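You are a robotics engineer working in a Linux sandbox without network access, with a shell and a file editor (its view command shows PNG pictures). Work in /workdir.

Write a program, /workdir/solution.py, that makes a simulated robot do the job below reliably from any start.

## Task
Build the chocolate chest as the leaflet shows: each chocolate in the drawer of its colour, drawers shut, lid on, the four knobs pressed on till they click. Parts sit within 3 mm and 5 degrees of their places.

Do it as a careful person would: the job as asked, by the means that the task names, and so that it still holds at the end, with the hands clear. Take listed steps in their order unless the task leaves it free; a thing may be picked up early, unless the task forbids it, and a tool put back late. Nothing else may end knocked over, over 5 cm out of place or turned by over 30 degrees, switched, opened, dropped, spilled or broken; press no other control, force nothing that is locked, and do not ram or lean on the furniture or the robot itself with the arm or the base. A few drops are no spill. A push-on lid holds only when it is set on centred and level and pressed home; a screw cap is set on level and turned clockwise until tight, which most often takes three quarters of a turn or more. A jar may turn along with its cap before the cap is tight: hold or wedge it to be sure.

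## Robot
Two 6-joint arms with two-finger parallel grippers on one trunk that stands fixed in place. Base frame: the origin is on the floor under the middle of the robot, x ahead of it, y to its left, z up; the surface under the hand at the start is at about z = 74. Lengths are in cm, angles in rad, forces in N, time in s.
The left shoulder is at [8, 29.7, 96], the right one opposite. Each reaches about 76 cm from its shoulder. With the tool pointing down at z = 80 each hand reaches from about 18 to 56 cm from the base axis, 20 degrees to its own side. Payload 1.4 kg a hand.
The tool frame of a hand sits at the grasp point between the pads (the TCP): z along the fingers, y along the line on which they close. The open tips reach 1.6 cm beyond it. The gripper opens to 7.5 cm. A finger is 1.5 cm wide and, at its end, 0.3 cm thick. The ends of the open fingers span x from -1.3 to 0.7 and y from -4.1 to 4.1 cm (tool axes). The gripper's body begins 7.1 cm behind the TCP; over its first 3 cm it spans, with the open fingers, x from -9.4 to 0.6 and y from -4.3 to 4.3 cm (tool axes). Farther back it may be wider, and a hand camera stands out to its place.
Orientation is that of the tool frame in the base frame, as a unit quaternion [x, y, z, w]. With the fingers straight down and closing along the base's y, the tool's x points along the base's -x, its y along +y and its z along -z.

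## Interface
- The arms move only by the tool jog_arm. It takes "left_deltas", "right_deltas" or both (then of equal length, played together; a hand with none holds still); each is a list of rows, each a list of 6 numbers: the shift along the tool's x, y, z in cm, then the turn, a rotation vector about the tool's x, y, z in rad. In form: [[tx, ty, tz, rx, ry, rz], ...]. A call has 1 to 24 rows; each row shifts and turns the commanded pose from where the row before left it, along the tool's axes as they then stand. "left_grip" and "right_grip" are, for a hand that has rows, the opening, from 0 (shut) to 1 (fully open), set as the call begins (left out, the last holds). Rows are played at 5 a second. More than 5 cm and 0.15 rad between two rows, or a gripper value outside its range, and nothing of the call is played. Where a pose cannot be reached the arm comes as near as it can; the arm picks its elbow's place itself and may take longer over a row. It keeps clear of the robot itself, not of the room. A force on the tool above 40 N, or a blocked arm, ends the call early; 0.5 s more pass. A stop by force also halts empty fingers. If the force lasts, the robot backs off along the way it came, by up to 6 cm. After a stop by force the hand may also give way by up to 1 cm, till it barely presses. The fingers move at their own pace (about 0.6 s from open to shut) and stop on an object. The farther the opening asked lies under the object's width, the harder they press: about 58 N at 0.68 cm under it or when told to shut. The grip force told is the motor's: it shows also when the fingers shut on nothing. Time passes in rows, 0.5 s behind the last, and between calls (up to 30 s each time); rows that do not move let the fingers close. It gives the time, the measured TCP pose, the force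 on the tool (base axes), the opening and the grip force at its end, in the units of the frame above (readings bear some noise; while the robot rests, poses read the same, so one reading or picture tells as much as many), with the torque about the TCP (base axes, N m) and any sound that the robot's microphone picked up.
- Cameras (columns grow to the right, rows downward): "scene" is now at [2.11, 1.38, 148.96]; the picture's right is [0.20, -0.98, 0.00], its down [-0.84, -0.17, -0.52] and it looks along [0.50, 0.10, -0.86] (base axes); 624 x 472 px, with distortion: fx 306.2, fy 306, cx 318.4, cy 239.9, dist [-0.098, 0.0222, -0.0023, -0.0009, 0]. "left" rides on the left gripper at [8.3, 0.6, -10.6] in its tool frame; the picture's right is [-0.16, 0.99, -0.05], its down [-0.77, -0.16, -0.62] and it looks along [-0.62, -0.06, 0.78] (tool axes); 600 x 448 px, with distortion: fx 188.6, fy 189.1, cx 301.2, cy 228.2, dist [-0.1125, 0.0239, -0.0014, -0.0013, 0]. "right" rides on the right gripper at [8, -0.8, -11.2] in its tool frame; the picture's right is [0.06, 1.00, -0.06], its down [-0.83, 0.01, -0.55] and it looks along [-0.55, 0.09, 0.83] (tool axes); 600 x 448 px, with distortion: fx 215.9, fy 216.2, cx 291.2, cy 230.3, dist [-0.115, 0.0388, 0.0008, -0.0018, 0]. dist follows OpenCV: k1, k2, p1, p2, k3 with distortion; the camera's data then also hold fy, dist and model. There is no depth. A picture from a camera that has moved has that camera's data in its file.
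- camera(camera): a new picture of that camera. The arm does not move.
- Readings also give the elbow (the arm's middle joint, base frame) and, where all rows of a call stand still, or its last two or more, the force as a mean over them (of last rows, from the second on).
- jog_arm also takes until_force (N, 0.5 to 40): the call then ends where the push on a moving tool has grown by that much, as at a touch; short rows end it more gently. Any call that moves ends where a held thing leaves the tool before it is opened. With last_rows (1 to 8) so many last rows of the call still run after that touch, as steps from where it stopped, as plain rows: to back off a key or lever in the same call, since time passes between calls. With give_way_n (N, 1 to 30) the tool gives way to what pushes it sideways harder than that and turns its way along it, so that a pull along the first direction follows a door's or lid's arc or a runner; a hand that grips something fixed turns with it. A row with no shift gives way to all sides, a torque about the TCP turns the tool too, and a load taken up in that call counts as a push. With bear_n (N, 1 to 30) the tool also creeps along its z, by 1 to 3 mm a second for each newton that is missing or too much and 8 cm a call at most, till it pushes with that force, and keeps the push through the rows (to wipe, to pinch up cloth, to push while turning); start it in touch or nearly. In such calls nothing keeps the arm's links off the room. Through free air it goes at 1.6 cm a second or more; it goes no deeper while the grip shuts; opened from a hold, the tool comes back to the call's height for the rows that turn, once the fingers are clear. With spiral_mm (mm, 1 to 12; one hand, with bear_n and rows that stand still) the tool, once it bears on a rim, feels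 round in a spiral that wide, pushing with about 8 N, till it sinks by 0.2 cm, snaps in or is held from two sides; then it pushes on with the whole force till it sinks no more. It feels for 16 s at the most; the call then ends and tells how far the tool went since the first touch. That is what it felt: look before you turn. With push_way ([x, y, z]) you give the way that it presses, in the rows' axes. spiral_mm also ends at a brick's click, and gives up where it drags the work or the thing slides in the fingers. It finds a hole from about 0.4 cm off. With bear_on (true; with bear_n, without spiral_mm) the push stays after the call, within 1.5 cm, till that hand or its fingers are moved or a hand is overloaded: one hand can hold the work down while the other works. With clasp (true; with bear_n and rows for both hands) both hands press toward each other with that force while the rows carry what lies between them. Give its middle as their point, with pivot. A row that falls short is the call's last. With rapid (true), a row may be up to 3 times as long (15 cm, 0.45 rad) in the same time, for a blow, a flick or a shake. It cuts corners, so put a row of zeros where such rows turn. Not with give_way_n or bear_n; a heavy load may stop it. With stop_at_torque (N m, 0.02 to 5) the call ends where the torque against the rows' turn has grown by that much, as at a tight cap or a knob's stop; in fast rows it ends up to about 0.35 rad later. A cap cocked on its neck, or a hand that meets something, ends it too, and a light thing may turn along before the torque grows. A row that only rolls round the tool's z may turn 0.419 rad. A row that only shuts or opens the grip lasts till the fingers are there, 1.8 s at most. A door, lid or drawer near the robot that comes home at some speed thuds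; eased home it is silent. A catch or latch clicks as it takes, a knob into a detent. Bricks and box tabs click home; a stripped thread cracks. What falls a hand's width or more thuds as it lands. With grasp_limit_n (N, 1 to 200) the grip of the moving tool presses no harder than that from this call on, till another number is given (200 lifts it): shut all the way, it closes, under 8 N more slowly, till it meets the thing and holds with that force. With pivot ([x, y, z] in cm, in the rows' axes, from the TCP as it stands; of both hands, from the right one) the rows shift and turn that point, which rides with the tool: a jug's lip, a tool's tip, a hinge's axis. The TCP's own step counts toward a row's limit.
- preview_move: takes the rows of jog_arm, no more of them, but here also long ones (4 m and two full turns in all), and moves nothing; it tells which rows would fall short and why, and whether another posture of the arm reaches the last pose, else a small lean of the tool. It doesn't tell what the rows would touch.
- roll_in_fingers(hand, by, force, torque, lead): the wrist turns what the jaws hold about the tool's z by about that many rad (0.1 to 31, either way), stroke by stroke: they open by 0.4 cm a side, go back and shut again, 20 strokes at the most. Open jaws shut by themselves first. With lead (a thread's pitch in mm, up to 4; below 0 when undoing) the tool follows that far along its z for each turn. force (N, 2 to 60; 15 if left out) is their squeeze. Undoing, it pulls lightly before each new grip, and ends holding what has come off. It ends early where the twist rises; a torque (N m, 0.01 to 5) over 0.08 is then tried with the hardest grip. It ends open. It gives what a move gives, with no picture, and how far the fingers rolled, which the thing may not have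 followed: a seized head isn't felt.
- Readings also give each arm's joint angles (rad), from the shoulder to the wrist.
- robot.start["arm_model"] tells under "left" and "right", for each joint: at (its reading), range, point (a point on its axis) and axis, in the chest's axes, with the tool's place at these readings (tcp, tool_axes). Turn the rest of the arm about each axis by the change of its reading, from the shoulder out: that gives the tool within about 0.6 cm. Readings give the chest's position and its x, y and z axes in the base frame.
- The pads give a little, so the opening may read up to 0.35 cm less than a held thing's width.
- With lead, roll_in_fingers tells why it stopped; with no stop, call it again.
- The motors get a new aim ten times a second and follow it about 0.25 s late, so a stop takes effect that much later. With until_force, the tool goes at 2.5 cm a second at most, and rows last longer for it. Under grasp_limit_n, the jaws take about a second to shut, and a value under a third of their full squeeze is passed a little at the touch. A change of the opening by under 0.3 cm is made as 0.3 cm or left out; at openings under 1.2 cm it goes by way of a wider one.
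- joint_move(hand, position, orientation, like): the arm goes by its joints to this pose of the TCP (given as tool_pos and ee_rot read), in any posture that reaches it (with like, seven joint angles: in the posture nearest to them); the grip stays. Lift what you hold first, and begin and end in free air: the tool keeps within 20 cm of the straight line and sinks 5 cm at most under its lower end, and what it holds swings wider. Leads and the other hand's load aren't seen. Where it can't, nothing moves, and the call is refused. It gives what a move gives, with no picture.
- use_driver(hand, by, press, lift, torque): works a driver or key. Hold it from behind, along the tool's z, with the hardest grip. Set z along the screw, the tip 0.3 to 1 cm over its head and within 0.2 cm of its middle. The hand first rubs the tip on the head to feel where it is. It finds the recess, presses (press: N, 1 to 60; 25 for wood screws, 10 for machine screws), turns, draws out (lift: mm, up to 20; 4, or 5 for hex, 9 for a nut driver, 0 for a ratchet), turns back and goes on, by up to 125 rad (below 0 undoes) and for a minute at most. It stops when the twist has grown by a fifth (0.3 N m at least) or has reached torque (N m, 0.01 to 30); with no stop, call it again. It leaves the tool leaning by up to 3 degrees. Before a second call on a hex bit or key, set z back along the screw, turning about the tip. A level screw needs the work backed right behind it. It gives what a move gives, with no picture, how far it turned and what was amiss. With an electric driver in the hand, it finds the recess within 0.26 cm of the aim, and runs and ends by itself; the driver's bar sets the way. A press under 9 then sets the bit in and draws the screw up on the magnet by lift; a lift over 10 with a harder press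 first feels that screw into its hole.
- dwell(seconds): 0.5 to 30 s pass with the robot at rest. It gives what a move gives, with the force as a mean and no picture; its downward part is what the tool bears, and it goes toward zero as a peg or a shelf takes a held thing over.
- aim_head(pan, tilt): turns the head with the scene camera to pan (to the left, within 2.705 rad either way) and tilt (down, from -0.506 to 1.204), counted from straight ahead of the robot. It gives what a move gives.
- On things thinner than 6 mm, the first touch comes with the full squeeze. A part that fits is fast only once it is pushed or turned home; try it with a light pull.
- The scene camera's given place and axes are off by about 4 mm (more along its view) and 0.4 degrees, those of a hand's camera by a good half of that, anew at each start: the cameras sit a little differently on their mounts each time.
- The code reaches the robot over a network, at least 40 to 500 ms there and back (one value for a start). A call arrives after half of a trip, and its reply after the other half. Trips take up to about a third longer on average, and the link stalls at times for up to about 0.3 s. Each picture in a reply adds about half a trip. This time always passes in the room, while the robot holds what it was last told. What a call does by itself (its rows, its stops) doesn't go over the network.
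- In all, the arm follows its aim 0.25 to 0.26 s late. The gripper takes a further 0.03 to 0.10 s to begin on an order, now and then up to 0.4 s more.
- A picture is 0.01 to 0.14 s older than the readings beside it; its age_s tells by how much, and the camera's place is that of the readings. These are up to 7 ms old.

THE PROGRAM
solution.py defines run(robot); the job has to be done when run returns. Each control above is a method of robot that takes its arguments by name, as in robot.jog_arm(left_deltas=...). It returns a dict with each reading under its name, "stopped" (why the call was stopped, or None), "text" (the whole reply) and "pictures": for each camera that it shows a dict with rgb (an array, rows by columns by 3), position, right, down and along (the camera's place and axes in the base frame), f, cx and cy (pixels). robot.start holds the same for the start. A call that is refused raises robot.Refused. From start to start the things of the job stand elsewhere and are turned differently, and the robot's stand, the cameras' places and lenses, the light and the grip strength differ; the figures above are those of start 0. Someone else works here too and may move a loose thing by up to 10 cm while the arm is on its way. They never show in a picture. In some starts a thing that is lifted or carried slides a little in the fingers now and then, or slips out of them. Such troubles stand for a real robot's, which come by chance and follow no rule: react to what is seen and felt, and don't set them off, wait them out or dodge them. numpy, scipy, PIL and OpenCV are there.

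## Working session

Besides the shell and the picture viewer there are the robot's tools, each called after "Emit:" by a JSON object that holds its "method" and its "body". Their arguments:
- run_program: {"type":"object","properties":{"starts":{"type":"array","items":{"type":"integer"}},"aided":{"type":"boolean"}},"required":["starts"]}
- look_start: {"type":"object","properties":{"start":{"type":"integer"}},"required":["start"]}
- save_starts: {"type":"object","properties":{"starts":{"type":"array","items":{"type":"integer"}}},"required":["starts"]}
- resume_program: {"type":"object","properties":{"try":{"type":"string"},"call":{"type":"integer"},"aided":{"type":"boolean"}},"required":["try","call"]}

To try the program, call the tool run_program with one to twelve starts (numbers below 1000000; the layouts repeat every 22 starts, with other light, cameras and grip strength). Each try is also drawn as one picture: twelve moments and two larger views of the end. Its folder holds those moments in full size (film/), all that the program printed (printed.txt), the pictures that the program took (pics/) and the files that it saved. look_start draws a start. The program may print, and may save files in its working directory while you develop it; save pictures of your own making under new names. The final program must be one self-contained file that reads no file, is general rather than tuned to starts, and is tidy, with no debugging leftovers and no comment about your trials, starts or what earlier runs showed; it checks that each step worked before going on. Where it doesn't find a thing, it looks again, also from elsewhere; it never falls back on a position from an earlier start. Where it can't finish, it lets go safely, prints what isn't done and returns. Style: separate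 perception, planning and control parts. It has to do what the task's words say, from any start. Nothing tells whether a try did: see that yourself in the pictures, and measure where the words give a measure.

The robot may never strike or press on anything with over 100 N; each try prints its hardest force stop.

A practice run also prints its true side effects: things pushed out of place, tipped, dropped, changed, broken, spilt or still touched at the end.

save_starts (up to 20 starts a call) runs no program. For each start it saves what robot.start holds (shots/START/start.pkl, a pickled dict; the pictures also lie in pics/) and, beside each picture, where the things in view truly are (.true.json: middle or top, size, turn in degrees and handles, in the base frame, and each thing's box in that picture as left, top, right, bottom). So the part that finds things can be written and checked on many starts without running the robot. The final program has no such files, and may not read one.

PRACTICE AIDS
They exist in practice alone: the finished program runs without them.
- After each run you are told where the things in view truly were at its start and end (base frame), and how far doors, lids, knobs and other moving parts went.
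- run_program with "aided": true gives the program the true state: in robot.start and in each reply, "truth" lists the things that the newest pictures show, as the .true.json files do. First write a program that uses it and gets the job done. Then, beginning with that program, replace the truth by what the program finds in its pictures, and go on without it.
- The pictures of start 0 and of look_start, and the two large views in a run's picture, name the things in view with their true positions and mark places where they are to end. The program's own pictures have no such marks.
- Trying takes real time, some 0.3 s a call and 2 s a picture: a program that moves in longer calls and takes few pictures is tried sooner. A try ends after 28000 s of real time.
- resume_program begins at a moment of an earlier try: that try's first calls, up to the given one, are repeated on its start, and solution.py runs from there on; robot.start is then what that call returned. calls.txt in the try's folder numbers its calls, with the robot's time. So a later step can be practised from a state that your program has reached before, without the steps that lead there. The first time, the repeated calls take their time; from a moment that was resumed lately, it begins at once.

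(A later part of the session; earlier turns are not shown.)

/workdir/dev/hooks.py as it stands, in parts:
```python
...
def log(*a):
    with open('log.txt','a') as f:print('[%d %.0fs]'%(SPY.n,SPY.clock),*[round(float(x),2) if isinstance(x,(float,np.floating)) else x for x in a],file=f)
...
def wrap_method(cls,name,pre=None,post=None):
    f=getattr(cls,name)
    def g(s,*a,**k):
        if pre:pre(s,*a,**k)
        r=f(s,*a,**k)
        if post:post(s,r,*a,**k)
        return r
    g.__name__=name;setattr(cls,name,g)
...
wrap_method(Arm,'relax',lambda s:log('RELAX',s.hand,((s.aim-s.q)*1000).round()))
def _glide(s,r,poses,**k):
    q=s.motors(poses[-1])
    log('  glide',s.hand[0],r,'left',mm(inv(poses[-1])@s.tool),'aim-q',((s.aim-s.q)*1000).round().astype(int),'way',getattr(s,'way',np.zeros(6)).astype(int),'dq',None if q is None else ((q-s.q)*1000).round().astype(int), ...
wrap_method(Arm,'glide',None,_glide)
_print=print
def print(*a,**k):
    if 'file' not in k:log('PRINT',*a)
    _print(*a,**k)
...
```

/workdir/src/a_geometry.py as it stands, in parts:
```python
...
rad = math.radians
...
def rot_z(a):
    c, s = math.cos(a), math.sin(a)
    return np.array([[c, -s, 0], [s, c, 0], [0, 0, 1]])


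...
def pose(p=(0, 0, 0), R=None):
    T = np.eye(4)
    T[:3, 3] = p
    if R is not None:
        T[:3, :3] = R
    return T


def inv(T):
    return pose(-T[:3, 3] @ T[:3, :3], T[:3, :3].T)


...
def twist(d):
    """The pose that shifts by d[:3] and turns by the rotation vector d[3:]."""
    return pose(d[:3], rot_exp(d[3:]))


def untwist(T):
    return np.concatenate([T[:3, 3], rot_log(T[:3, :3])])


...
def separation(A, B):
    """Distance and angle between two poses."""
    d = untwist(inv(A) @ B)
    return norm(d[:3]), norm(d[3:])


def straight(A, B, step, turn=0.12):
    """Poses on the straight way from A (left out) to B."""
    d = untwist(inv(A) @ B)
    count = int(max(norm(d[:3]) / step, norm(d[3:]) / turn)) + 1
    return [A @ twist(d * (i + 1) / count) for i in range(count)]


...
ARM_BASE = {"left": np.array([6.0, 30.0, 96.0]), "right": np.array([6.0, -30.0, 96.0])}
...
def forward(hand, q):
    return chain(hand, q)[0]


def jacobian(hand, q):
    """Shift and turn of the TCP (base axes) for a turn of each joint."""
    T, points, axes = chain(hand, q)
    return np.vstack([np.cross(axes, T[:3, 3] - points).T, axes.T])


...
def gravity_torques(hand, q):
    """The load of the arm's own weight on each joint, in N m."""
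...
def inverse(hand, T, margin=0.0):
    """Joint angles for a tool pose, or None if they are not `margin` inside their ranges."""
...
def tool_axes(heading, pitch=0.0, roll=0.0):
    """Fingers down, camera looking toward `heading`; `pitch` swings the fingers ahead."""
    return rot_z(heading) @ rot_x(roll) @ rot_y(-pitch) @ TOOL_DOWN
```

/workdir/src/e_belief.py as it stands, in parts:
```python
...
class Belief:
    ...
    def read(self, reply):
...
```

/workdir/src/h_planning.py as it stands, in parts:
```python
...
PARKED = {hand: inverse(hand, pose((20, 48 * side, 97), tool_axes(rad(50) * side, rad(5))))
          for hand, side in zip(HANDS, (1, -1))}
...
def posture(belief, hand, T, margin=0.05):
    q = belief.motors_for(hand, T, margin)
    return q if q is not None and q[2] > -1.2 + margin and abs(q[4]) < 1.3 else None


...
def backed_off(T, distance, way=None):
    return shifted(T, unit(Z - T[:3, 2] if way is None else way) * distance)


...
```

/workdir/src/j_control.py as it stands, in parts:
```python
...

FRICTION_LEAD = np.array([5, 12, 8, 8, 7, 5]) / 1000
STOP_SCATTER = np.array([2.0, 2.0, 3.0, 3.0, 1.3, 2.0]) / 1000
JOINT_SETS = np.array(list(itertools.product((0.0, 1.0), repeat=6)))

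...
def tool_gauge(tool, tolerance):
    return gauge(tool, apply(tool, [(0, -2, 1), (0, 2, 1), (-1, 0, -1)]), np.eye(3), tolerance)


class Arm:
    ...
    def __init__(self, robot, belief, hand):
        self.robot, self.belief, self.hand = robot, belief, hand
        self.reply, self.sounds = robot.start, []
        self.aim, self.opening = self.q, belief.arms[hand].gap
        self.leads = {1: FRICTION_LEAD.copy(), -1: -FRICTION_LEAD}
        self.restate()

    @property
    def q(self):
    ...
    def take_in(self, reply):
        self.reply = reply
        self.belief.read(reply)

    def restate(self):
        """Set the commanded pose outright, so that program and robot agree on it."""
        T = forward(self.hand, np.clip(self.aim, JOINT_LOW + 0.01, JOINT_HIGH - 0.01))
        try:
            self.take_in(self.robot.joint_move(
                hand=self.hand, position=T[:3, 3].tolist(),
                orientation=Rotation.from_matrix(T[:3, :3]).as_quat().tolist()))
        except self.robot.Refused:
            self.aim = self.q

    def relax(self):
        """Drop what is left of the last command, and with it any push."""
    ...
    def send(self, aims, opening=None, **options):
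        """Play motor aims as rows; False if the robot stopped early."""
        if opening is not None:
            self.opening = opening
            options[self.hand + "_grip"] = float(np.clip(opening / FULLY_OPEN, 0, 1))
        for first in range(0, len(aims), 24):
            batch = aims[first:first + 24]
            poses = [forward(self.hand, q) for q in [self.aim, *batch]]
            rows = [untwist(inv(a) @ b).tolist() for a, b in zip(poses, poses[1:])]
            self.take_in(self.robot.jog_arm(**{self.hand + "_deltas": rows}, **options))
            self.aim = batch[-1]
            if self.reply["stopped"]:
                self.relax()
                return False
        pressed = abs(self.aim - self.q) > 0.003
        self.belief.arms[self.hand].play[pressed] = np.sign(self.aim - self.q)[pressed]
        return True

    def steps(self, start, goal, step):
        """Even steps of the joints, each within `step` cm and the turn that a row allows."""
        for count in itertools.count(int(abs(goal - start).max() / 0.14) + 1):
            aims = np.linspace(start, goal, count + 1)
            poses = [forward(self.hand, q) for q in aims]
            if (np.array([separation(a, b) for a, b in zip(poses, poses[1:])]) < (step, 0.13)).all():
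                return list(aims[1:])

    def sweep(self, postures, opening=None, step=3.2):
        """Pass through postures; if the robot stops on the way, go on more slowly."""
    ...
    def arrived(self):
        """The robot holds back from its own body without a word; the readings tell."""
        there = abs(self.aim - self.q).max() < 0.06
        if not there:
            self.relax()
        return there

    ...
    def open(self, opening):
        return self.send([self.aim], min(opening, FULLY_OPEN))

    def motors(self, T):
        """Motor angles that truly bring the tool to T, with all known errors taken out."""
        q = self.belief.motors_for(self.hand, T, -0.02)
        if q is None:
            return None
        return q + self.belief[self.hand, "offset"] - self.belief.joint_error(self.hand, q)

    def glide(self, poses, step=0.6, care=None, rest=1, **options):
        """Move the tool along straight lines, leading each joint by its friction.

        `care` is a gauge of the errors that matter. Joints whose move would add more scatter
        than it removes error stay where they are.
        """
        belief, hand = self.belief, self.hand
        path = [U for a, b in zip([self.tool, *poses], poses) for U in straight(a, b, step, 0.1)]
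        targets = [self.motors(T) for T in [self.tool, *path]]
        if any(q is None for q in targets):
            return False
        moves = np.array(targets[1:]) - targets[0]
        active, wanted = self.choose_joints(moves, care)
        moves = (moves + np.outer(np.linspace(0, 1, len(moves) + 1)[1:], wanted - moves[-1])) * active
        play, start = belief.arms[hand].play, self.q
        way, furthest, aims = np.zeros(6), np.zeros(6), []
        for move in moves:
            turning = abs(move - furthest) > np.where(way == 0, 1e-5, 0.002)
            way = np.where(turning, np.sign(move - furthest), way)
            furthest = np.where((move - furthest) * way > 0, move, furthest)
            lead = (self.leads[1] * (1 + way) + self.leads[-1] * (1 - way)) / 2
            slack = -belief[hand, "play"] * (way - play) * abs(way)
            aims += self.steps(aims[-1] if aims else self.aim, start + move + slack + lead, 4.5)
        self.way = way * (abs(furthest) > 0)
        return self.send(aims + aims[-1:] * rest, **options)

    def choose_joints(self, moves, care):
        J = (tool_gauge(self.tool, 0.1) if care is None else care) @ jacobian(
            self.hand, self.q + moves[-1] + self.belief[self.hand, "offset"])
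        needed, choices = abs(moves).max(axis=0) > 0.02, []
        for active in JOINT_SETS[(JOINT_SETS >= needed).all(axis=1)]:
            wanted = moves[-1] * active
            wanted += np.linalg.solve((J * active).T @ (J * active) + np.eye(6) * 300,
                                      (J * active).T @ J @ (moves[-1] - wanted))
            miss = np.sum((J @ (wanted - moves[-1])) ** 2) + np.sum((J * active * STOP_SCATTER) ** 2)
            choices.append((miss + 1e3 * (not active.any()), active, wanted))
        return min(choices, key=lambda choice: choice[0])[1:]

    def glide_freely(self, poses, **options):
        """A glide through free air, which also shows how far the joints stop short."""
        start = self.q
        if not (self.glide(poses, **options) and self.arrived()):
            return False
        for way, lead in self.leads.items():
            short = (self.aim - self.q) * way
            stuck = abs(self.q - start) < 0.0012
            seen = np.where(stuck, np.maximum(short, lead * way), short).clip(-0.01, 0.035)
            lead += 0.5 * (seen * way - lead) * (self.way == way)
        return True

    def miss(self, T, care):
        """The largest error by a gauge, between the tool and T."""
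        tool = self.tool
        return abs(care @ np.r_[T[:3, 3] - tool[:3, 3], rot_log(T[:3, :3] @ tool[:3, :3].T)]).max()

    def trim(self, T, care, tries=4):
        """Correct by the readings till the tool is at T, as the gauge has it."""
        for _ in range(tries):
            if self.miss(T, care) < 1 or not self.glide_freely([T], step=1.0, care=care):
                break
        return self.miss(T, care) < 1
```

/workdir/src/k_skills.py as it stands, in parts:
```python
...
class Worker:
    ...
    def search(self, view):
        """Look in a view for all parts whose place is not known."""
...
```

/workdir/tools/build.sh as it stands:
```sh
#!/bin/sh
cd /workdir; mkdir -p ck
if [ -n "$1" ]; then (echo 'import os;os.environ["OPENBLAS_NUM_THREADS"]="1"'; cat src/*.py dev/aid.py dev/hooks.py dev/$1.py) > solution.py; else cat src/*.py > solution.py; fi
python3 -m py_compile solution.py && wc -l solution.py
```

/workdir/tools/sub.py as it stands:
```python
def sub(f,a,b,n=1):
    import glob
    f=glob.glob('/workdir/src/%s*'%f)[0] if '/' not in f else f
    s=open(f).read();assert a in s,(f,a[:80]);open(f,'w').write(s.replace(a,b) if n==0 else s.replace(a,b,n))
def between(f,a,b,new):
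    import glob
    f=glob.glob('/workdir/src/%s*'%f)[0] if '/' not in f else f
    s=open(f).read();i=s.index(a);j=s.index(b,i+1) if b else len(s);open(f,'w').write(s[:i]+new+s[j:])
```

Emit:
{"method": "run_program", "body": {"starts": [2], "aided": true}}

```text
start 2: the program ran to its end; ended at 321 s after 161 calls; force stops 0; side effects: none; picture: runs/024_start2/film.png
truly, at the start (base frame, cm): chest carcass middle [49.2, 29.1, 77.5], turned -82.0 degrees; gold divider middle [45.5, 61.9, 75.5], turned 13.0 degrees; white shelf insert middle [20.1, 56.0, 75.1], turned 124.0 degrees; gold bow lid middle [40.7, 4.4, 74.8], turned -176.0 degrees; blue paper drawer middle [60.0, 43.4, 74.8], turned -105.0 degrees; blue foil chocolate middle [61.0, 27.8, 74.3], turned -60.0 degrees; green paper drawer middle [40.9, 38.6, 74.8], turned 116.0 degrees; green foil chocolate middle [53.7, -16.6, 74.3], turned 156.0 degrees; purple paper drawer middle [54.7, 51.8, 74.8], turned -101.0 degrees; purple foil chocolate middle [55.0, -1.6, 74.3], turned 27.0 degrees; red paper drawer middle [34.5, 46.2, 74.8], turned 58.0 degrees; red foil chocolate middle [57.3, 13.8, 74.3], turned 149.0 degrees; gold drawer knob middle [40.1, 31.7, 74.1], turned -40.0 degrees; gold drawer knob middle [62.0, -0.7, 74.1], turned 135.0 degrees; gold drawer knob middle [58.3, 33.5, 74.1], turned 172.0 degrees; gold drawer knob middle [54.3, -11.4, 74.1], turned 109.0 degrees
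truly, at the end (base frame, cm): chest carcass middle [49.2, 29.1, 77.5], turned -82.0 degrees; gold divider middle [45.5, 61.9, 75.5], turned 13.0 degrees; white shelf insert middle [20.1, 56.0, 75.1], turned 124.0 degrees; gold bow lid middle [40.7, 4.4, 74.8], turned -176.0 degrees; blue paper drawer middle [60.0, 43.4, 74.8], turned -105.0 degrees; blue foil chocolate middle [61.0, 27.8, 74.3], turned -60.0 degrees; green paper drawer middle [40.9, 38.6, 74.8], turned 116.0 degrees; green foil chocolate middle [53.7, -16.6, 74.3], turned 156.0 degrees; purple paper drawer middle [54.7, 51.8, 74.8], turned -101.0 degrees; purple foil chocolate middle [55.0, -1.6, 74.3], turned 27.0 degrees; red paper drawer middle [34.5, 46.2, 74.8], turned 58.0 degrees; red foil chocolate middle [57.3, 13.8, 74.3], turned 149.0 degrees; gold drawer knob middle [40.1, 31.7, 74.1], turned -40.0 degrees; gold drawer knob middle [62.0, -0.7, 74.1], turned 135.0 degrees; gold drawer knob middle [54.3, -11.4, 74.1], turned 109.0 degrees; leaflet middle [77.6, 34.9, 86.8], turned -81.0 degrees
cpu 1 calls 161
```

```bash
cd /workdir && cat runs/024*/log.txt
```

```text
[17 24s] step12 [-1.7  1.3  7.1 -2.7  1.7  0.1] [1.8 1.5 2.  2.7 2.8 2.5] [0.65 0.45 0.68]
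[30 42s] step25 [-0.3  2.3  6.1 -3.4  0.  -1.1] [1.6 2.2 4.2 3.6 2.3 1.6] [0.75 0.67 0.78]
[43 68s] ramp [-2.5  2.2  5.6 -3.1  1.3  0.3] [2.5 2.1 3.6 3.2 2.6 1.5] [0.49 0.67 0.25]
[56 85s] stepneg [-2.2 -3.6 -0.1  4.   1.7 -0.5] [2.  2.6 3.8 3.7 2.9 2.5] [0.61 0.43 0.62]
[69 124s] dith1 [-5.7 -1.   4.6  0.7  4.4  1. ] [1.5 1.1 2.5 2.  1.2 1.2] [0.61 0.59 0.6 ]
[82 162s] dith2 [-7.4  0.2  4.5 -0.4  5.7  2.9] [1.4 2.  1.1 1.6 2.2 1.5] [0.4  0.43 0.51]
[96 183s] step12 [-8.7 -4.6 12.4 -4.5  5.2  2.5] [1.3 1.9 7.1 4.5 1.7 1.2] [1.05 0.53 1.4 ]
[109 200s] step25 [-9.1 -7.1 11.5 -4.8  4.4  2.3] [1.5 3.  6.1 3.2 2.5 1.1] [0.77 0.6  0.83]
[122 226s] ramp [-6.2 -2.4  9.5 -5.8  4.1  1.1] [0.6 2.6 3.9 4.8 1.7 1.4] [0.51 0.27 0.69]
[135 244s] stepneg [-4.6  3.7  7.7 -3.3  3.3  1.8] [1.2 2.6 3.7 2.8 2.7 2.2] [0.55 0.6  1.6 ]
[148 282s] dith1 [-6.8 -0.8 10.7 -4.8  4.   2.7] [1.4 1.7 2.8 2.8 1.6 1.5] [0.78 0.61 1.11]
[161 321s] dith2 [-6.5 -3.7 13.5 -4.4  5.4  3.9] [1.5 2.3 3.6 3.3 1.4 1.4] [0.68 0.73 1.  ]
```

```bash
cd /workdir && cat > dev/x7.py <<'E'
def experiment(job,name):
    a=job.arms['left'];job.arms['right'].sweep([PARKED['right']]);rng=np.random.default_rng(0)
    L=np.array([4,14,7,6,7,6])/1000;s=np.array([1,1,-1,1,1,1])
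    w=[s*L*k*(-1)**i for i,k in enumerate([2.6,2.2,1.8,1.45,1.2,1,0.8,0]) for _ in range(2)]
    q0=inverse('left',pose(ARM_BASE['left']*(1,1,0)+(40,0,90),tool_axes(0,rad(42))));a.sweep([q0]);J=jacobian('left',q0)
    def meas(n):
        E=[]
        for i in range(2):a.send([q0+x for x in w]);E.append(a.q-q0)
        E=np.array(E)*1000
        log(n,*E.round(1),*((E@J.T)*([.01]*3+[1]*3)).round(1))
    for k in range(4):a.restate();meas('restate')
    for k in range(3):
        a.restate()
        for i in range(25):a.send([q0])
        meas('zero calls')
    for k in range(3):
        a.restate()
        for i in range(3):a.send([q0]*24)
        meas('zero rows')
    for k in range(3):
        a.restate()
        for i in range(2):a.sweep([PARKED['left']]);a.sweep([q0])
        meas('travel')
    for k in range(3):
        a.restate()
        for i in range(25):a.send([q0+rng.normal(size=6)*0.005])
        meas('small calls')
E
tools/build.sh x7
```

```text
2391 solution.py
```

Emit:
{"method": "run_program", "body": {"starts": [2], "aided": true}}

```text
start 2: the program ran to its end; ended at 342 s after 223 calls; force stops 0; side effects: none; picture: runs/025_start2/film.png
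truly, at the start (base frame, cm): chest carcass middle [49.2, 29.1, 77.5], turned -82.0 degrees; gold divider middle [45.5, 61.9, 75.5], turned 13.0 degrees; white shelf insert middle [20.1, 56.0, 75.1], turned 124.0 degrees; gold bow lid middle [40.7, 4.4, 74.8], turned -176.0 degrees; blue paper drawer middle [60.0, 43.4, 74.8], turned -105.0 degrees; blue foil chocolate middle [61.0, 27.8, 74.3], turned -60.0 degrees; green paper drawer middle [40.9, 38.6, 74.8], turned 116.0 degrees; green foil chocolate middle [53.7, -16.6, 74.3], turned 156.0 degrees; purple paper drawer middle [54.7, 51.8, 74.8], turned -101.0 degrees; purple foil chocolate middle [55.0, -1.6, 74.3], turned 27.0 degrees; red paper drawer middle [34.5, 46.2, 74.8], turned 58.0 degrees; red foil chocolate middle [57.3, 13.8, 74.3], turned 149.0 degrees; gold drawer knob middle [40.1, 31.7, 74.1], turned -40.0 degrees; gold drawer knob middle [62.0, -0.7, 74.1], turned 135.0 degrees; gold drawer knob middle [58.3, 33.5, 74.1], turned 172.0 degrees; gold drawer knob middle [54.3, -11.4, 74.1], turned 109.0 degrees
truly, at the end (base frame, cm): chest carcass middle [49.2, 29.1, 77.5], turned -82.0 degrees; gold divider middle [45.5, 61.9, 75.5], turned 13.0 degrees; white shelf insert middle [20.1, 56.0, 75.1], turned 124.0 degrees; gold bow lid middle [40.7, 4.4, 74.8], turned -176.0 degrees; blue paper drawer middle [60.0, 43.4, 74.8], turned -105.0 degrees; blue foil chocolate middle [61.0, 27.8, 74.3], turned -60.0 degrees; green paper drawer middle [40.9, 38.6, 74.8], turned 116.0 degrees; green foil chocolate middle [53.7, -16.6, 74.3], turned 156.0 degrees; purple paper drawer middle [54.7, 51.8, 74.8], turned -101.0 degrees; purple foil chocolate middle [55.0, -1.6, 74.3], turned 27.0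 degrees; red paper drawer middle [34.5, 46.2, 74.8], turned 58.0 degrees; red foil chocolate middle [57.3, 13.8, 74.3], turned 149.0 degrees; gold drawer knob middle [40.1, 31.7, 74.1], turned -40.0 degrees; gold drawer knob middle [62.0, -0.7, 74.1], turned 135.0 degrees; gold drawer knob middle [54.3, -11.4, 74.1], turned 109.0 degrees; leaflet middle [77.6, 34.9, 86.8], turned -81.0 degrees
cpu 1 calls 223
```

```bash
cd /workdir && cat runs/025*/log.txt; sed -n 8,10p runs/025*/calls.txt | cut -c1-400
```

```text
[7 15s] restate [-3.5  3.   2.4  1.   2.7  2.3] [-2.   3.5  4.3  0.5  3.3  1.5] [-1.2 -1.1 -2.1  0.5  6.4  0. ] [-1.7 -0.3 -2.9  1.4  8.3  1.3]
[10 23s] restate [-1.   1.2  5.  -4.1  0.2  3.1] [-2.8  0.5  4.1  1.5  3.   0.6] [-0.8 -0.5 -1.7 -1.9  2.1  1.4] [-1.6 -0.7 -1.8  1.8  6.  -0.3]
[13 32s] restate [-0.1 -3.8  2.2  4.4  1.7  2. ] [ 0.1  2.2  2.3 -2.   0.2 -0.1] [-1.4  0.2  0.1 -0.   2.9  2.5] [-0.5  0.1 -1.4  0.1  2.5  0.2]
[16 40s] restate [ 0.3 -0.8  2.6  1.1  0.2 -0.1] [ 0.4 -2.2  3.3 -0.3  0.4  1.8] [-1.   0.2 -0.8  0.2  2.9  0.3] [-0.9  0.2 -0.3 -0.9  0.8  2. ]
[44 67s] zero calls [-0.7  2.1  3.   1.4  3.   1.9] [-3.8  3.2  1.1  1.1  5.4  2.6] [-1.4  0.2 -2.   1.   6.5  2.8] [-0.8 -0.7 -1.8  2.3  5.5  1.8]
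[72 94s] zero calls [-0.1  2.2  2.7 -1.9  3.1  2.5] [-3.5  3.7  6.1 -1.7  3.4  2. ] [-0.6  0.4 -1.6  0.7  3.   3.8] [-1.9 -0.9 -3.4  1.2  8.2  0.3]
[100 122s] zero calls [-0.1  2.   3.5 -0.4  3.6  0.2] [-2.2  1.6  4.1 -1.5  3.5  3.7] [-1.2  0.6 -1.9  2.5  5.1  2.5] [-1.1 -0.5 -1.9  0.1  4.2  2.9]
[106 146s] zero rows [-0.1  1.3  2.2 -0.4  2.8 -0.3] [-1.6  0.7  3.8  0.8  2.   1.6] [-0.7  0.5 -1.2  2.3  3.1  1.6] [-1.4 -0.4 -1.7  0.4  5.2  0.9]
[112 170s] zero rows [-0.3 -0.1  2.6 -0.6  3.   1.8] [-0.2  1.2  2.9 -2.1  0.1  0.1] [-0.7  0.3 -0.8  1.1  2.   3. ] [-0.6 -0.1 -1.2  0.   2.  -0.1]
[118 195s] zero rows [ 0.4 -0.9  5.3 -2.   0.4  1.8] [-2.6  2.1  3.7  1.1  5.6  2.2] [-1.3  0.2 -1.3 -0.9  2.5  2. ] [-1.5 -0.2 -2.2  2.7  6.8  2.7]
[125 216s] travel [-2.2 -0.2  2.5  0.7  1.9  1.8] [-2.1 -0.2  0.5  0.8  3.7 -0.7] [-0.9 -0.6 -0.9  0.2  3.   0.5] [-0.3 -0.2 -0.2  3.2  1.1 -0.2]
[132 238s] travel [-1.   5.  -0.9 -0.2  3.7  3.3] [-1.4  2.9  2.8  1.1  3.5  2. ] [ 0.   0.  -1.5  0.5  3.8  3.8] [-1.3 -0.1 -2.2  1.2  6.8  2.5]
[139 260s] travel [ 0.1 -0.6 -0.1  6.4  0.4  1.9] [-2.1 -0.5  4.5  3.5  0.4 -0.1] [-1.3  0.  -0.5 -1.   5.6  1.8] [-2.1 -0.8 -1.8  0.3  7.5 -2. ]
[167 287s] small calls [-2.2  0.3  3.5  0.7  3.3  1.6] [ 0.   0.9  2.1  0.5  0.6 -1.5] [-1.3 -0.4 -1.4  1.4  4.5  1.2] [-0.9  0.2 -1.2  1.4  3.6 -0.6]
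[195 314s] small calls [ 1.7  1.5  5.5 -6.1 -2.   1.7] [-0.1 -1.2  1.   0.2 -1.9  0.3] [-0.6  0.3 -1.7 -2.6  0.9  1.7] [-0.3 -0.4  0.1 -1.6  0.1 -1.1]
[223 342s] small calls [ 1.9 -2.6  1.2  3.1  0.5 -0.1] [ 1.6 -0.3  4.4 -2.  -2.   1.8] [-0.9  0.8  0.2  0.5  1.7  2.2] [-1.   0.2 -1.2 -2.7  2.1  1.6]
8 15.8 s joint_move
9 19.5 s jog_arm
10 23.3 s jog_arm
```

```bash
cd /workdir && cat > /tmp/e.py <<'E'
exec(open('/workdir/tools/sub.py').read())
between('j_','FRICTION_LEAD =','JOINT_SETS','''FRICTION = np.array([4, 1, 6, 6, 6, 5]) / 1000
SHOULDER_FRICTION_BY_LOAD = 0.0014
STOP_SCATTER = np.array([1.0, 1.5, 2.0, 2.0, 2.2, 2.0]) / 1000
RUN_UP = np.array([0, 12, -13, 14, 12, 12]) / 1000
''')
sub('j_','''        self.leads = {1: FRICTION_LEAD.copy(), -1: -FRICTION_LEAD}
''','''        self.bias, self.friction, self.way = np.zeros(6), FRICTION.copy(), np.zeros(6)
''')
sub('j_','''        except self.robot.Refused:
            self.aim = self.q
''','''        except self.robot.Refused:
            self.aim, T = self.q, forward(self.hand, self.q)
        self.command = T
''')
between('j_','            batch = aims[first','            self.take_in(self.robot.jog','''            batch, rows = aims[first:first + 24], []
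            for q in batch:
                row = untwist(inv(self.command) @ forward(self.hand, q))
                rows.append(np.r_[row[:3].round(2), row[3:].round(3)].tolist())
                self.command = self.command @ twist(rows[-1])
''')
between('j_','    def glide(self','    def choose_joints','''    def lead(self, way):
        """How far the aim of each joint must be ahead of it to move it that way."""
        load = abs(gravity_torques(self.hand, self.q)) * np.eye(6)[1]
        return self.bias + way * (self.friction + SHOULDER_FRICTION_BY_LOAD * load)

    def follow(self, moves, **options):
        """Turn the joints by each row of `moves` in turn, leading them by friction and play."""
        belief, play = self.belief, self.belief.arms[self.hand].play
        way, furthest, aims = np.zeros(6), np.zeros(6), []
        for move in moves:
            turning = abs(move - furthest) > np.where(way == 0, 1e-5, 0.002)
            way = np.where(turning, np.sign(move - furthest), way)
            furthest = np.where((move - furthest) * way > 0, move, furthest)
            slack = -belief[self.hand, "play"] * (way - play) * abs(way)
            aims += self.steps(aims[-1] if aims else self.aim, self.q + move + slack + self.lead(way), 4.5)
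        self.way = way
        return self.send(aims + aims[-1:], **options)

    def glide(self, poses, step=0.6, care=None, **options):
        """Move the tool along straight lines.

        `care` is a gauge of the errors that matter. Joints whose move would add more scatter
        than it removes error stay where they are.
        """
        path = [U for a, b in zip([self.tool, *poses], poses) for U in straight(a, b, step, 0.1)]
        targets = [self.motors(T) for T in [self.tool, *path]]
        if any(q is None for q in targets):
            return False
        moves = np.array(targets[1:]) - targets[0]
        active, wanted = self.choose_joints(moves, care)
        moves += np.outer(np.linspace(0, 1, len(moves) + 1)[1:], wanted - moves[-1])
        return self.follow(moves * active, **options)

    def nudge(self, T, care):
        """A small move. Most joints would stick and then jump, so they take a run-up."""
        start, goal = self.motors(self.tool), self.motors(T)
        if start is None or goal is None:
            return False
        active, wanted = self.choose_joints(np.array([goal - start]), care)
        return self.follow([wanted - RUN_UP * active * k for k in (1, 1, 0.5, 0)])

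''')
between('j_','    def glide_freely','    def miss','''    def learn_friction(self, start):
        """After a move through free air: see how far the joints have stopped short."""
        error = (self.aim - self.q - self.lead(self.way)).clip(-0.012, 0.012) * abs(self.way)
        error *= (abs(self.q - start) > 0.0012) | (error * self.way > 0) | (RUN_UP != 0)
        self.bias = (self.bias + 0.4 * error).clip(-0.015, 0.015)
        self.friction = (self.friction + 0.15 * error * self.way).clip(FRICTION - 0.004, 0.015)

''')
between('j_','        for _ in range(tries):\n            if self.miss','        return self.miss(T, care) < 1','''        for _ in range(tries):
            start, near = self.q, separation(self.tool, T)[0] < 0.8
            if self.miss(T, care) < 1 or not (
                    (self.nudge(T, care) if near else self.glide([T], 1.0)) and self.arrived()):
                break
            self.learn_friction(start)
''')
sub('/workdir/dev/hooks.py',"wrap_method(Arm,'glide',None,_glide)","wrap_method(Arm,'glide',None,_glide)\nwrap_method(Arm,'nudge',None,lambda s,r,T,c:_glide(s,'nudge',[T]))")
sub('/workdir/dev/hooks.py',"def _glide(s,r,poses,**k)","def _glide(s,r,poses,*a,**k)")
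E
python3 /tmp/e.py; cat > dev/x7.py <<'E'
def experiment(job,name):
    a=job.arms['left'];job.arms['right'].sweep([PARKED['right']]);rng=np.random.default_rng(0);R=[]
    for i in range(22):
        while True:
            az=rng.uniform(-.8,.5);T=pose(ARM_BASE['left']*(1,1,0)+rot_z(az)@(rng.uniform(35,60),0,87),tool_axes(az+rng.normal()*.5,rad(rng.uniform(10,42))))
            q=posture(job.belief,'left',backed_off(T,2.5))
            if q is not None and posture(job.belief,'left',T) is not None:break
        a.sweep([q]);E=[]
        for k in range(5):
            a.trim(T,tool_gauge(T,0.07),1);E.append(a.miss(T,tool_gauge(T,0.1)))
        R.append(E)
    print(np.array(R).round(1).T);print(np.median(R,axis=0),a.bias*1000,a.friction*1000)
E
tools/build.sh x7
```

```text
2395 solution.py
```

Emit:
{"method": "run_program", "body": {"starts": [2], "aided": true}}

```text
start 2: the program ran to its end; ended at 187 s after 106 calls; force stops 0; side effects: none; picture: runs/026_start2/film.png
truly, at the start (base frame, cm): chest carcass middle [49.2, 29.1, 77.5], turned -82.0 degrees; gold divider middle [45.5, 61.9, 75.5], turned 13.0 degrees; white shelf insert middle [20.1, 56.0, 75.1], turned 124.0 degrees; gold bow lid middle [40.7, 4.4, 74.8], turned -176.0 degrees; blue paper drawer middle [60.0, 43.4, 74.8], turned -105.0 degrees; blue foil chocolate middle [61.0, 27.8, 74.3], turned -60.0 degrees; green paper drawer middle [40.9, 38.6, 74.8], turned 116.0 degrees; green foil chocolate middle [53.7, -16.6, 74.3], turned 156.0 degrees; purple paper drawer middle [54.7, 51.8, 74.8], turned -101.0 degrees; purple foil chocolate middle [55.0, -1.6, 74.3], turned 27.0 degrees; red paper drawer middle [34.5, 46.2, 74.8], turned 58.0 degrees; red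 foil chocolate middle [57.3, 13.8, 74.3], turned 149.0 degrees; gold drawer knob middle [40.1, 31.7, 74.1], turned -40.0 degrees; gold drawer knob middle [62.0, -0.7, 74.1], turned 135.0 degrees; gold drawer knob middle [58.3, 33.5, 74.1], turned 172.0 degrees; gold drawer knob middle [54.3, -11.4, 74.1], turned 109.0 degrees
truly, at the end (base frame, cm): chest carcass middle [49.2, 29.1, 77.5], turned -82.0 degrees; gold divider middle [45.5, 61.9, 75.5], turned 13.0 degrees; white shelf insert middle [20.1, 56.0, 75.1], turned 124.0 degrees; gold bow lid middle [40.7, 4.4, 74.8], turned -176.0 degrees; blue paper drawer middle [60.0, 43.4, 74.8], turned -105.0 degrees; blue foil chocolate middle [61.0, 27.8, 74.3], turned -60.0 degrees; green paper drawer middle [40.9, 38.6, 74.8], turned 116.0 degrees; green foil chocolate middle [53.7, -16.6, 74.3], turned 156.0 degrees; purple paper drawer middle [54.7, 51.8, 74.8], turned -101.0 degrees; purple foil chocolate middle [55.0, -1.6, 74.3], turned 27.0 degrees; red paper drawer middle [34.5, 46.2, 74.8], turned 58.0 degrees; red foil chocolate middle [57.3, 13.8, 74.3], turned 149.0 degrees; gold drawer knob middle [40.1, 31.7, 74.1], turned -40.0 degrees; gold drawer knob middle [62.0, -0.7, 74.1], turned 135.0 degrees; gold drawer knob middle [54.3, -11.4, 74.1], turned 109.0 degrees; leaflet middle [77.6, 34.9, 86.8], turned -81.0 degrees
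[[0.7 1.2 0.6 1.9 1.8 3.6 1.9 1.7 2.1 2.1 1.2 4.6 0.8 7.  1.4 2.1 2.6 4.8 2.2 1.4 7.3 3.4]
 [1.2 1.6 0.6 0.5 1.8 1.4 0.6 1.7 2.5 1.4 1.5 3.2 0.9 2.3 0.9 3.1 1.5 4.3 0.4 1.4 0.5 1.4]
 [0.5 1.4 0.6 0.5 1.2 0.6 0.6 1.9 1.4 1.3 0.6 0.9 0.3 3.8 0.6 0.7 1.  1.1 0.4 5.1 0.5 1.1]
 [0.5 1.3 0.6 0.5 0.5 0.6 0.6 1.4 2.3 2.4 0.6 1.3 0.3 3.9 0.6 0.7 1.7 0.9 0.4 1.5 0.5 1.2]
 [0.5 1.2 0.6 0.5 0.5 0.6 0.6 4.2 2.4 1.  0.6 0.9 0.3 1.6 0.6 0.7 0.7 1.2 0.4 1.1 0.5 0.8]]
[1.97 1.41 0.79 0.66 0.66] [ 0.1   0.1   1.26 -3.38  0.08 -1.87] [3.89 1.04 3.07 6.73 7.26 5.3 ]
cpu 1 calls 106
```

```bash
cd /workdir && cut -c1-200 runs/026*/log.txt | sed 's/  */ /g; s/glide l//' | awk 'NR>=19&&NR<=33 || NR>=42&&NR<=47 || NR>=66&&NR<=72'
```

```text
[29 52s]  True left [ 1.2 -0.2 1.5 -0.3 0.3 -0.2] aim-q [ 1 17 2 -5 7 0] way [ 0 1 1 -1 1 0] dq [ 0 -1 -7 6 -9 -5] q2 -0.50
[30 54s]  nudge left [ 0.7 -0.1 0.2 -0.4 0.2 -0.2] aim-q [ 1 17 -1 0 -1 2] way [0 1 0 0 0 0] dq [ 3 2 -7 5 -9 -5] q2 -0.50
[32 59s]  True left [ 0.8 -0.5 1.4 0.5 -0. 0.2] aim-q [-4 23 -9 3 0 2] way [-1 1 1 -1 0 0] dq [ 2 4 -14 11 9 4] q2 -0.73
[33 60s]  nudge left [ 2.1 -0.1 1. 0.5 0.1 0.6] aim-q [ -2 21 -12 5 1 5] way [0 1 0 0 0 1] dq [ 1 7 -21 11 9 11] q2 -0.72
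[34 62s]  nudge left [2.3 0.3 0.5 0.4 0.2 0.8] aim-q [ -1 2 -14 2 -1 5] way [ 0 0 -1 0 0 1] dq [ 1 8 -19 8 8 14] q2 -0.73
[35 64s]  nudge left [ 1.1 0. 1. 0.5 -0.1 0.7] aim-q [ 0 1 -17 14 1 6] way [ 0 0 -1 1 0 1] dq [ 1 8 -20 15 8 12] q2 -0.72
[36 65s]  nudge left [-2.2 -0.3 -3.5 0.6 -0.5 0.6] aim-q [-2 1 2 -6 1 1] way [ 0 0 -1 0 0 0] dq [ 0 7 0 3 9 12] q2 -0.74
[38 69s]  True left [-0.4 -0.8 -2. 0.3 0.3 -0.1] aim-q [ 5 20 2 -6 0 1] way [ 1 1 1 -1 0 0] dq [-5 1 5 -6 7 -1] q2 -0.00
[39 71s]  nudge left [ 1.7 0.7 1.9 -0.4 0.6 -0.2] aim-q [ 1 12 -3 0 8 6] way [0 1 0 0 1 1] dq [ -4 -9 5 -10 2 -7] q2 -0.01
[40 73s]  nudge left [ 1.3 0.7 0.4 -0.3 0.6 -0.1] aim-q [ 1 13 -2 5 2 6] way [0 1 0 1 0 1] dq [ -2 -6 7 -13 3 -3] q2 -0.01
[41 74s]  nudge left [-1.4 -0.6 -1.8 0.3 -0. -0.1] aim-q [-1 20 -3 11 0 5] way [0 1 0 1 0 1] dq [-3 1 6 -5 3 0] q2 -0.01
[42 76s]  nudge left [ 1.3 0.6 2. -0.2 0.6 0.5] aim-q [ 1 11 -2 0 1 6] way [0 1 0 0 0 1] dq [ -2 -10 7 -8 3 7] q2 -0.01
[44 80s]  True left [-1.7 0.6 -1.6 -0.3 0.2 0.7] aim-q [ 0 13 7 -8 1 -7] way [ 0 1 1 -1 0 -1] dq [ 1 -1 8 -6 -6 8] q2 0.24
[45 82s]  nudge left [ 0.7 -0.1 -1.4 -0.2 0.5 -1. ] aim-q [ 3 16 -1 -4 -1 4] way [1 1 0 0 0 1] dq [ -3 -2 7 -11 -8 -17] q2 0.24
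[46 83s]  nudge left [ 1. 0.8 -0.3 0.1 0.6 1.2] aim-q [ 2 14 0 -1 2 6] way [0 1 0 0 1 1] dq [ 0 -6 8 -13 -4 20] q2 0.24
[57 102s]  nudge left [ 0.4 -0.9 -0.6 0.9 1.2 -0.6] aim-q [ 0 1 1 1 14 8] way [0 0 0 0 1 1] dq [-10 1 5 -8 29 -5] q2 -0.20
[58 103s]  nudge left [-0.5 0.6 -0. 0.5 0.9 -0.2] aim-q [ 1 0 0 -1 6 5] way [0 0 0 0 1 1] dq [-8 0 4 -7 19 1] q2 -0.20
[60 107s]  True left [-0.6 0.5 0. -0.4 -0.2 -0.1] aim-q [ 3 11 6 -8 0 1] way [ 1 1 1 -1 0 0] dq [-2 0 -1 4 -7 -2] q2 0.72
[61 109s]  nudge left [ 0.7 -0.1 -0.3 -0.3 0.1 -0.7] aim-q [1 1 1 5 1 5] way [0 0 0 1 0 1] dq [ 0 0 -1 -3 -6 -14] q2 0.72
[62 110s]  nudge left [-0.3 0.2 -0.2 -0.3 -0.1 -0.4] aim-q [0 1 1 7 1 8] way [0 0 0 1 0 1] dq [ 1 0 -1 0 -6 -8] q2 0.72
[64 115s]  True left [-4.7 -1.6 -4.8 0.2 -1.1 -0.5] aim-q [-1 15 0 -5 11 -8] way [ 0 0 1 -1 1 -1] dq [ 8 15 -13 12 -16 -3] q2 -1.02
[87 155s]  nudge left [-0.7 0.6 0.3 0.3 -0. -0.2] aim-q [ 3 -4 -5 7 7 -1] way [1 0 0 1 1 0] dq [-6 -4 9 -5 6 -1] q2 -0.58
[88 157s]  nudge left [-1.2 0.3 0.3 0.3 -0.2 -0.7] aim-q [ 1 -4 -4 11 0 4] way [0 0 0 1 0 1] dq [ -5 -4 10 -3 6 -12] q2 -0.58
[90 159s]  True left [ 2.8 -0.3 -0.8 0.3 0.5 0.4] aim-q [ 4 15 -9 -16 1 -1] way [ 1 1 0 -1 0 0] dq [-4 3 -6 -5 7 6] q2 -0.40
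[91 161s]  nudge left [ 0.2 -0.2 -0.1 0.2 -0.1 0.1] aim-q [ 1 -3 -2 4 9 6] way [0 0 0 1 1 1] dq [-3 3 -4 3 3 2] q2 -0.40
[93 165s]  True left [-1.7 0.6 -0.3 -0.6 -0.6 -0.1] aim-q [ -5 32 -28 12 -1 -8] way [-1 1 1 -1 0 -1] dq [ 5 16 -30 26 -10 -3] q2 -1.03
[94 166s]  nudge left [-0.9 0.1 -1. -0.6 -0.3 -0.6] aim-q [-2 -2 -2 1 0 6] way [ 0 0 -1 1 0 1] dq [ 3 12 -21 14 -10 -14] q2 -1.04
[95 168s]  nudge left [-4.8 0.3 -3. -0.6 -1.1 -0.6] aim-q [ 0 2 5 1 0 -1] way [ 0 0 -1 0 0 0] dq [ 3 12 -12 17 -10 -14] q2 -1.04
```

```bash
cd /workdir && cat > /tmp/p.py <<'E'
import re,glob,numpy as np
for f in sorted(glob.glob('/workdir/runs/02[16]*/log.txt')):
    R=[]
    for l in open(f):
        m=re.search(r'glide l.*aim-q \[(.*?)\] way \[(.*?)\].*q2 (\S+)',l)
        if m:R.append([*map(float,m[1].split()),*map(float,m[2].split()),float(m[3])])
    R=np.array(R);print(f)
    for lo,hi in ((-1.2,-.9),(-.9,-.6),(-.6,-.3),(-.3,0),(0,.4),(.4,1.3)):
        o=''
        for j in (0,1,2,3,4):
            for w in (1,-1):
                s=R[(R[:,12]>lo)&(R[:,12]<=hi)&(R[:,6+j]==w),j]
                o+=' %4.0f(%2d)'%(np.median(s),len(s)) if len(s) else ' '*9
            o+=' |'
        print('%5.1f'%lo,o)
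E
python3 /tmp/p.py
```

```text
/workdir/runs/021_start2/log.txt
 -1.2                    |                   |                   |                   |                   |
 -0.9                    |                   |                   |                   |                   |
 -0.6     7( 1)          |   19( 2)  -20( 6) |            -9( 1) |    8( 2)   -3( 4) |   10( 4)   -4( 5) |
 -0.3                    |   24( 1)  -17( 1) |           -27( 1) |   12( 1)  -16( 2) |    5( 1)   -6( 2) |
  0.0             -6( 1) |   34( 6)  -12( 1) |    4( 1)          |   15( 2)  -10( 2) |            -4( 2) |
  0.4     1( 1)          |   14( 1)  -20( 1) |           -16( 1) |   -1( 1)  -15( 1) |   12( 1)    1( 1) |
/workdir/runs/021_start21/log.txt
 -1.2                    |                   |                   |                   |                   |
 -0.9     6( 1)          |   11( 1)  -24( 1) |   17( 1)    1( 1) |    2( 2)   -8( 1) |   12( 1)   -9( 1) |
 -0.6     3( 1)          |   11( 1)          |   11( 2)          |    0( 1)  -12( 1) |   12( 2)   -6( 1) |
 -0.3                    |                   |                   |                   |                   |
  0.0                    |   13( 9)  -14( 5) |   14( 7)  -10( 2) |   -1( 1)  -12(14) |    7( 7)   -4( 6) |
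  0.4             -3( 1) |    9(10)  -11( 8) |    7( 5)   -8(10) |    2(13)  -15( 7) |   10(14)   -4(11) |
/workdir/runs/021_start7/log.txt
 -1.2                    |                   |                   |                   |                   |
 -0.9                    |           -16( 1) |           -12( 1) |   13( 1)          |                   |
 -0.6                    |   10( 3)  -20( 2) |   25( 3)          |    2( 2)  -14( 4) |   10( 6)   -4( 2) |
 -0.3                    |   11( 4)  -16( 3) |   14( 2)  -10( 1) |    6( 1)  -13( 4) |    7( 2)   -6( 7) |
  0.0     3( 1)   -8( 2) |   13( 6)  -18( 8) |   10( 8)  -10( 2) |    7( 4)  -16(17) |    8(10)   -9(14) |
  0.4    -1( 1)  -15( 2) |   36(33)  -13(13) |   16(12)   -9(10) |   53(43)  -13(15) |   19(39)   -3(23) |
/workdir/runs/026_start2/log.txt
 -1.2     5( 1)   -4( 2) |   24( 2)          |  -14( 2)   -2( 5) |    3( 4)    4( 2) |   10( 3)          |
 -0.9     4( 3)   -4( 4) |   18( 7)          |   -2( 2)  -10( 4) |    4( 6)   -4( 4) |    7( 4)          |
 -0.6     4( 2)   -4( 1) |   15( 5)          |    2( 1)  -10( 4) |    7( 3)  -15( 4) |    6( 6)          |
 -0.3     4( 4)          |   13(13)          |    6( 4)          |    6( 6)  -10( 5) |    8( 5)   -9( 1) |
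  0.0     3( 3)          |   14(10)          |    8( 4)          |    4( 6)  -10( 4) |    7( 5)          |
  0.4     3( 1)   -6( 2) |   12( 7)          |    8( 2)          |    8( 4)  -12( 3) |    9( 1)   -7( 1) |
```

```bash
cd /workdir && cat > /tmp/e.py <<'E'
exec(open('/workdir/tools/sub.py').read())
sub('j_','''            self.aim, T = self.q, forward(self.hand, self.q)
        self.command = T
''','''            self.aim = self.q
''')
between('j_','            batch, rows = aims[first','            self.take_in(self.robot.jog','''            batch = aims[first:first + 24]
            poses = [forward(self.hand, q) for q in [self.aim, *batch]]
            rows = [untwist(inv(a) @ b).tolist() for a, b in zip(poses, poses[1:])]
''')
sub('j_','''        for _ in range(tries):
            start, near''','''        self.restate()
        for _ in range(tries):
            start, near''')
E
python3 /tmp/e.py; tools/build.sh x7
```

```text
2393 solution.py
```

Emit:
{"method": "run_program", "body": {"starts": [2], "aided": true}}

```text
start 2: the program ran to its end; ended at 265 s after 213 calls; force stops 0; side effects: none; picture: runs/027_start2/film.png
truly, at the start (base frame, cm): chest carcass middle [49.2, 29.1, 77.5], turned -82.0 degrees; gold divider middle [45.5, 61.9, 75.5], turned 13.0 degrees; white shelf insert middle [20.1, 56.0, 75.1], turned 124.0 degrees; gold bow lid middle [40.7, 4.4, 74.8], turned -176.0 degrees; blue paper drawer middle [60.0, 43.4, 74.8], turned -105.0 degrees; blue foil chocolate middle [61.0, 27.8, 74.3], turned -60.0 degrees; green paper drawer middle [40.9, 38.6, 74.8], turned 116.0 degrees; green foil chocolate middle [53.7, -16.6, 74.3], turned 156.0 degrees; purple paper drawer middle [54.7, 51.8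, 74.8], turned -101.0 degrees; purple foil chocolate middle [55.0, -1.6, 74.3], turned 27.0 degrees; red paper drawer middle [34.5, 46.2, 74.8], turned 58.0 degrees; red foil chocolate middle [57.3, 13.8, 74.3], turned 149.0 degrees; gold drawer knob middle [40.1, 31.7, 74.1], turned -40.0 degrees; gold drawer knob middle [62.0, -0.7, 74.1], turned 135.0 degrees; gold drawer knob middle [58.3, 33.5, 74.1], turned 172.0 degrees; gold drawer knob middle [54.3, -11.4, 74.1], turned 109.0 degrees
truly, at the end (base frame, cm): chest carcass middle [49.2, 29.1, 77.5], turned -82.0 degrees; gold divider middle [45.5, 61.9, 75.5], turned 13.0 degrees; white shelf insert middle [20.1, 56.0, 75.1], turned 124.0 degrees; gold bow lid middle [40.7, 4.4, 74.8], turned -176.0 degrees; blue paper drawer middle [60.0, 43.4, 74.8], turned -105.0 degrees; blue foil chocolate middle [61.0, 27.8, 74.3], turned -60.0 degrees; green paper drawer middle [40.9, 38.6, 74.8], turned 116.0 degrees; green foil chocolate middle [53.7, -16.6, 74.3], turned 156.0 degrees; purple paper drawer middle [54.7, 51.8, 74.8], turned -101.0 degrees; purple foil chocolate middle [55.0, -1.6, 74.3], turned 27.0 degrees; red paper drawer middle [34.5, 46.2, 74.8], turned 58.0 degrees; red foil chocolate middle [57.3, 13.8, 74.3], turned 149.0 degrees; gold drawer knob middle [40.1, 31.7, 74.1], turned -40.0 degrees; gold drawer knob middle [62.0, -0.7, 74.1], turned 135.0 degrees; gold drawer knob middle [54.3, -11.4, 74.1], turned 109.0 degrees; leaflet middle [77.6, 34.9, 86.8], turned -81.0 degrees
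[[ 0.8  1.2  2.   3.2  0.5  2.7  2.3  1.4  1.2  1.3  2.2  0.9  0.9  4.   2.8  5.8  2.2  3.5  3.5  2.2 10.5  0.2]
 [ 0.6  3.   1.1  2.5  0.5  0.8  2.8  1.3  1.3  0.3  0.7  0.6  1.   0.7  1.7  0.7  0.5  2.4  3.7  2.1  1.3  0.2]
 [ 0.6  1.5  1.6  3.3  0.5  0.6  1.9  0.6  1.1  0.4  0.6  0.7  0.7  0.6  2.9  1.5  0.5  1.7  4.1  0.9  1.6  0.2]
 [ 0.6  1.5  1.6  1.1  0.5  0.6  1.7  0.6  0.7  0.4  0.6  0.7  1.8  0.6  1.1  1.4  0.5  2.1  3.2  6.2  2.   0.2]
 [ 0.6  3.4  1.   0.6  0.5  0.6  2.5  0.6  0.7  0.4  0.6  0.7  1.6  0.6  0.6  1.8  0.5  1.9  3.   4.   2.5  0.2]]
[2.16 1.08 0.83 0.88 0.64] [-0.06 -1.4  -1.59 -0.89 -0.1  -0.03] [ 4.52  0.47 10.19  9.04  6.8   5.07]
cpu 1 calls 213
```

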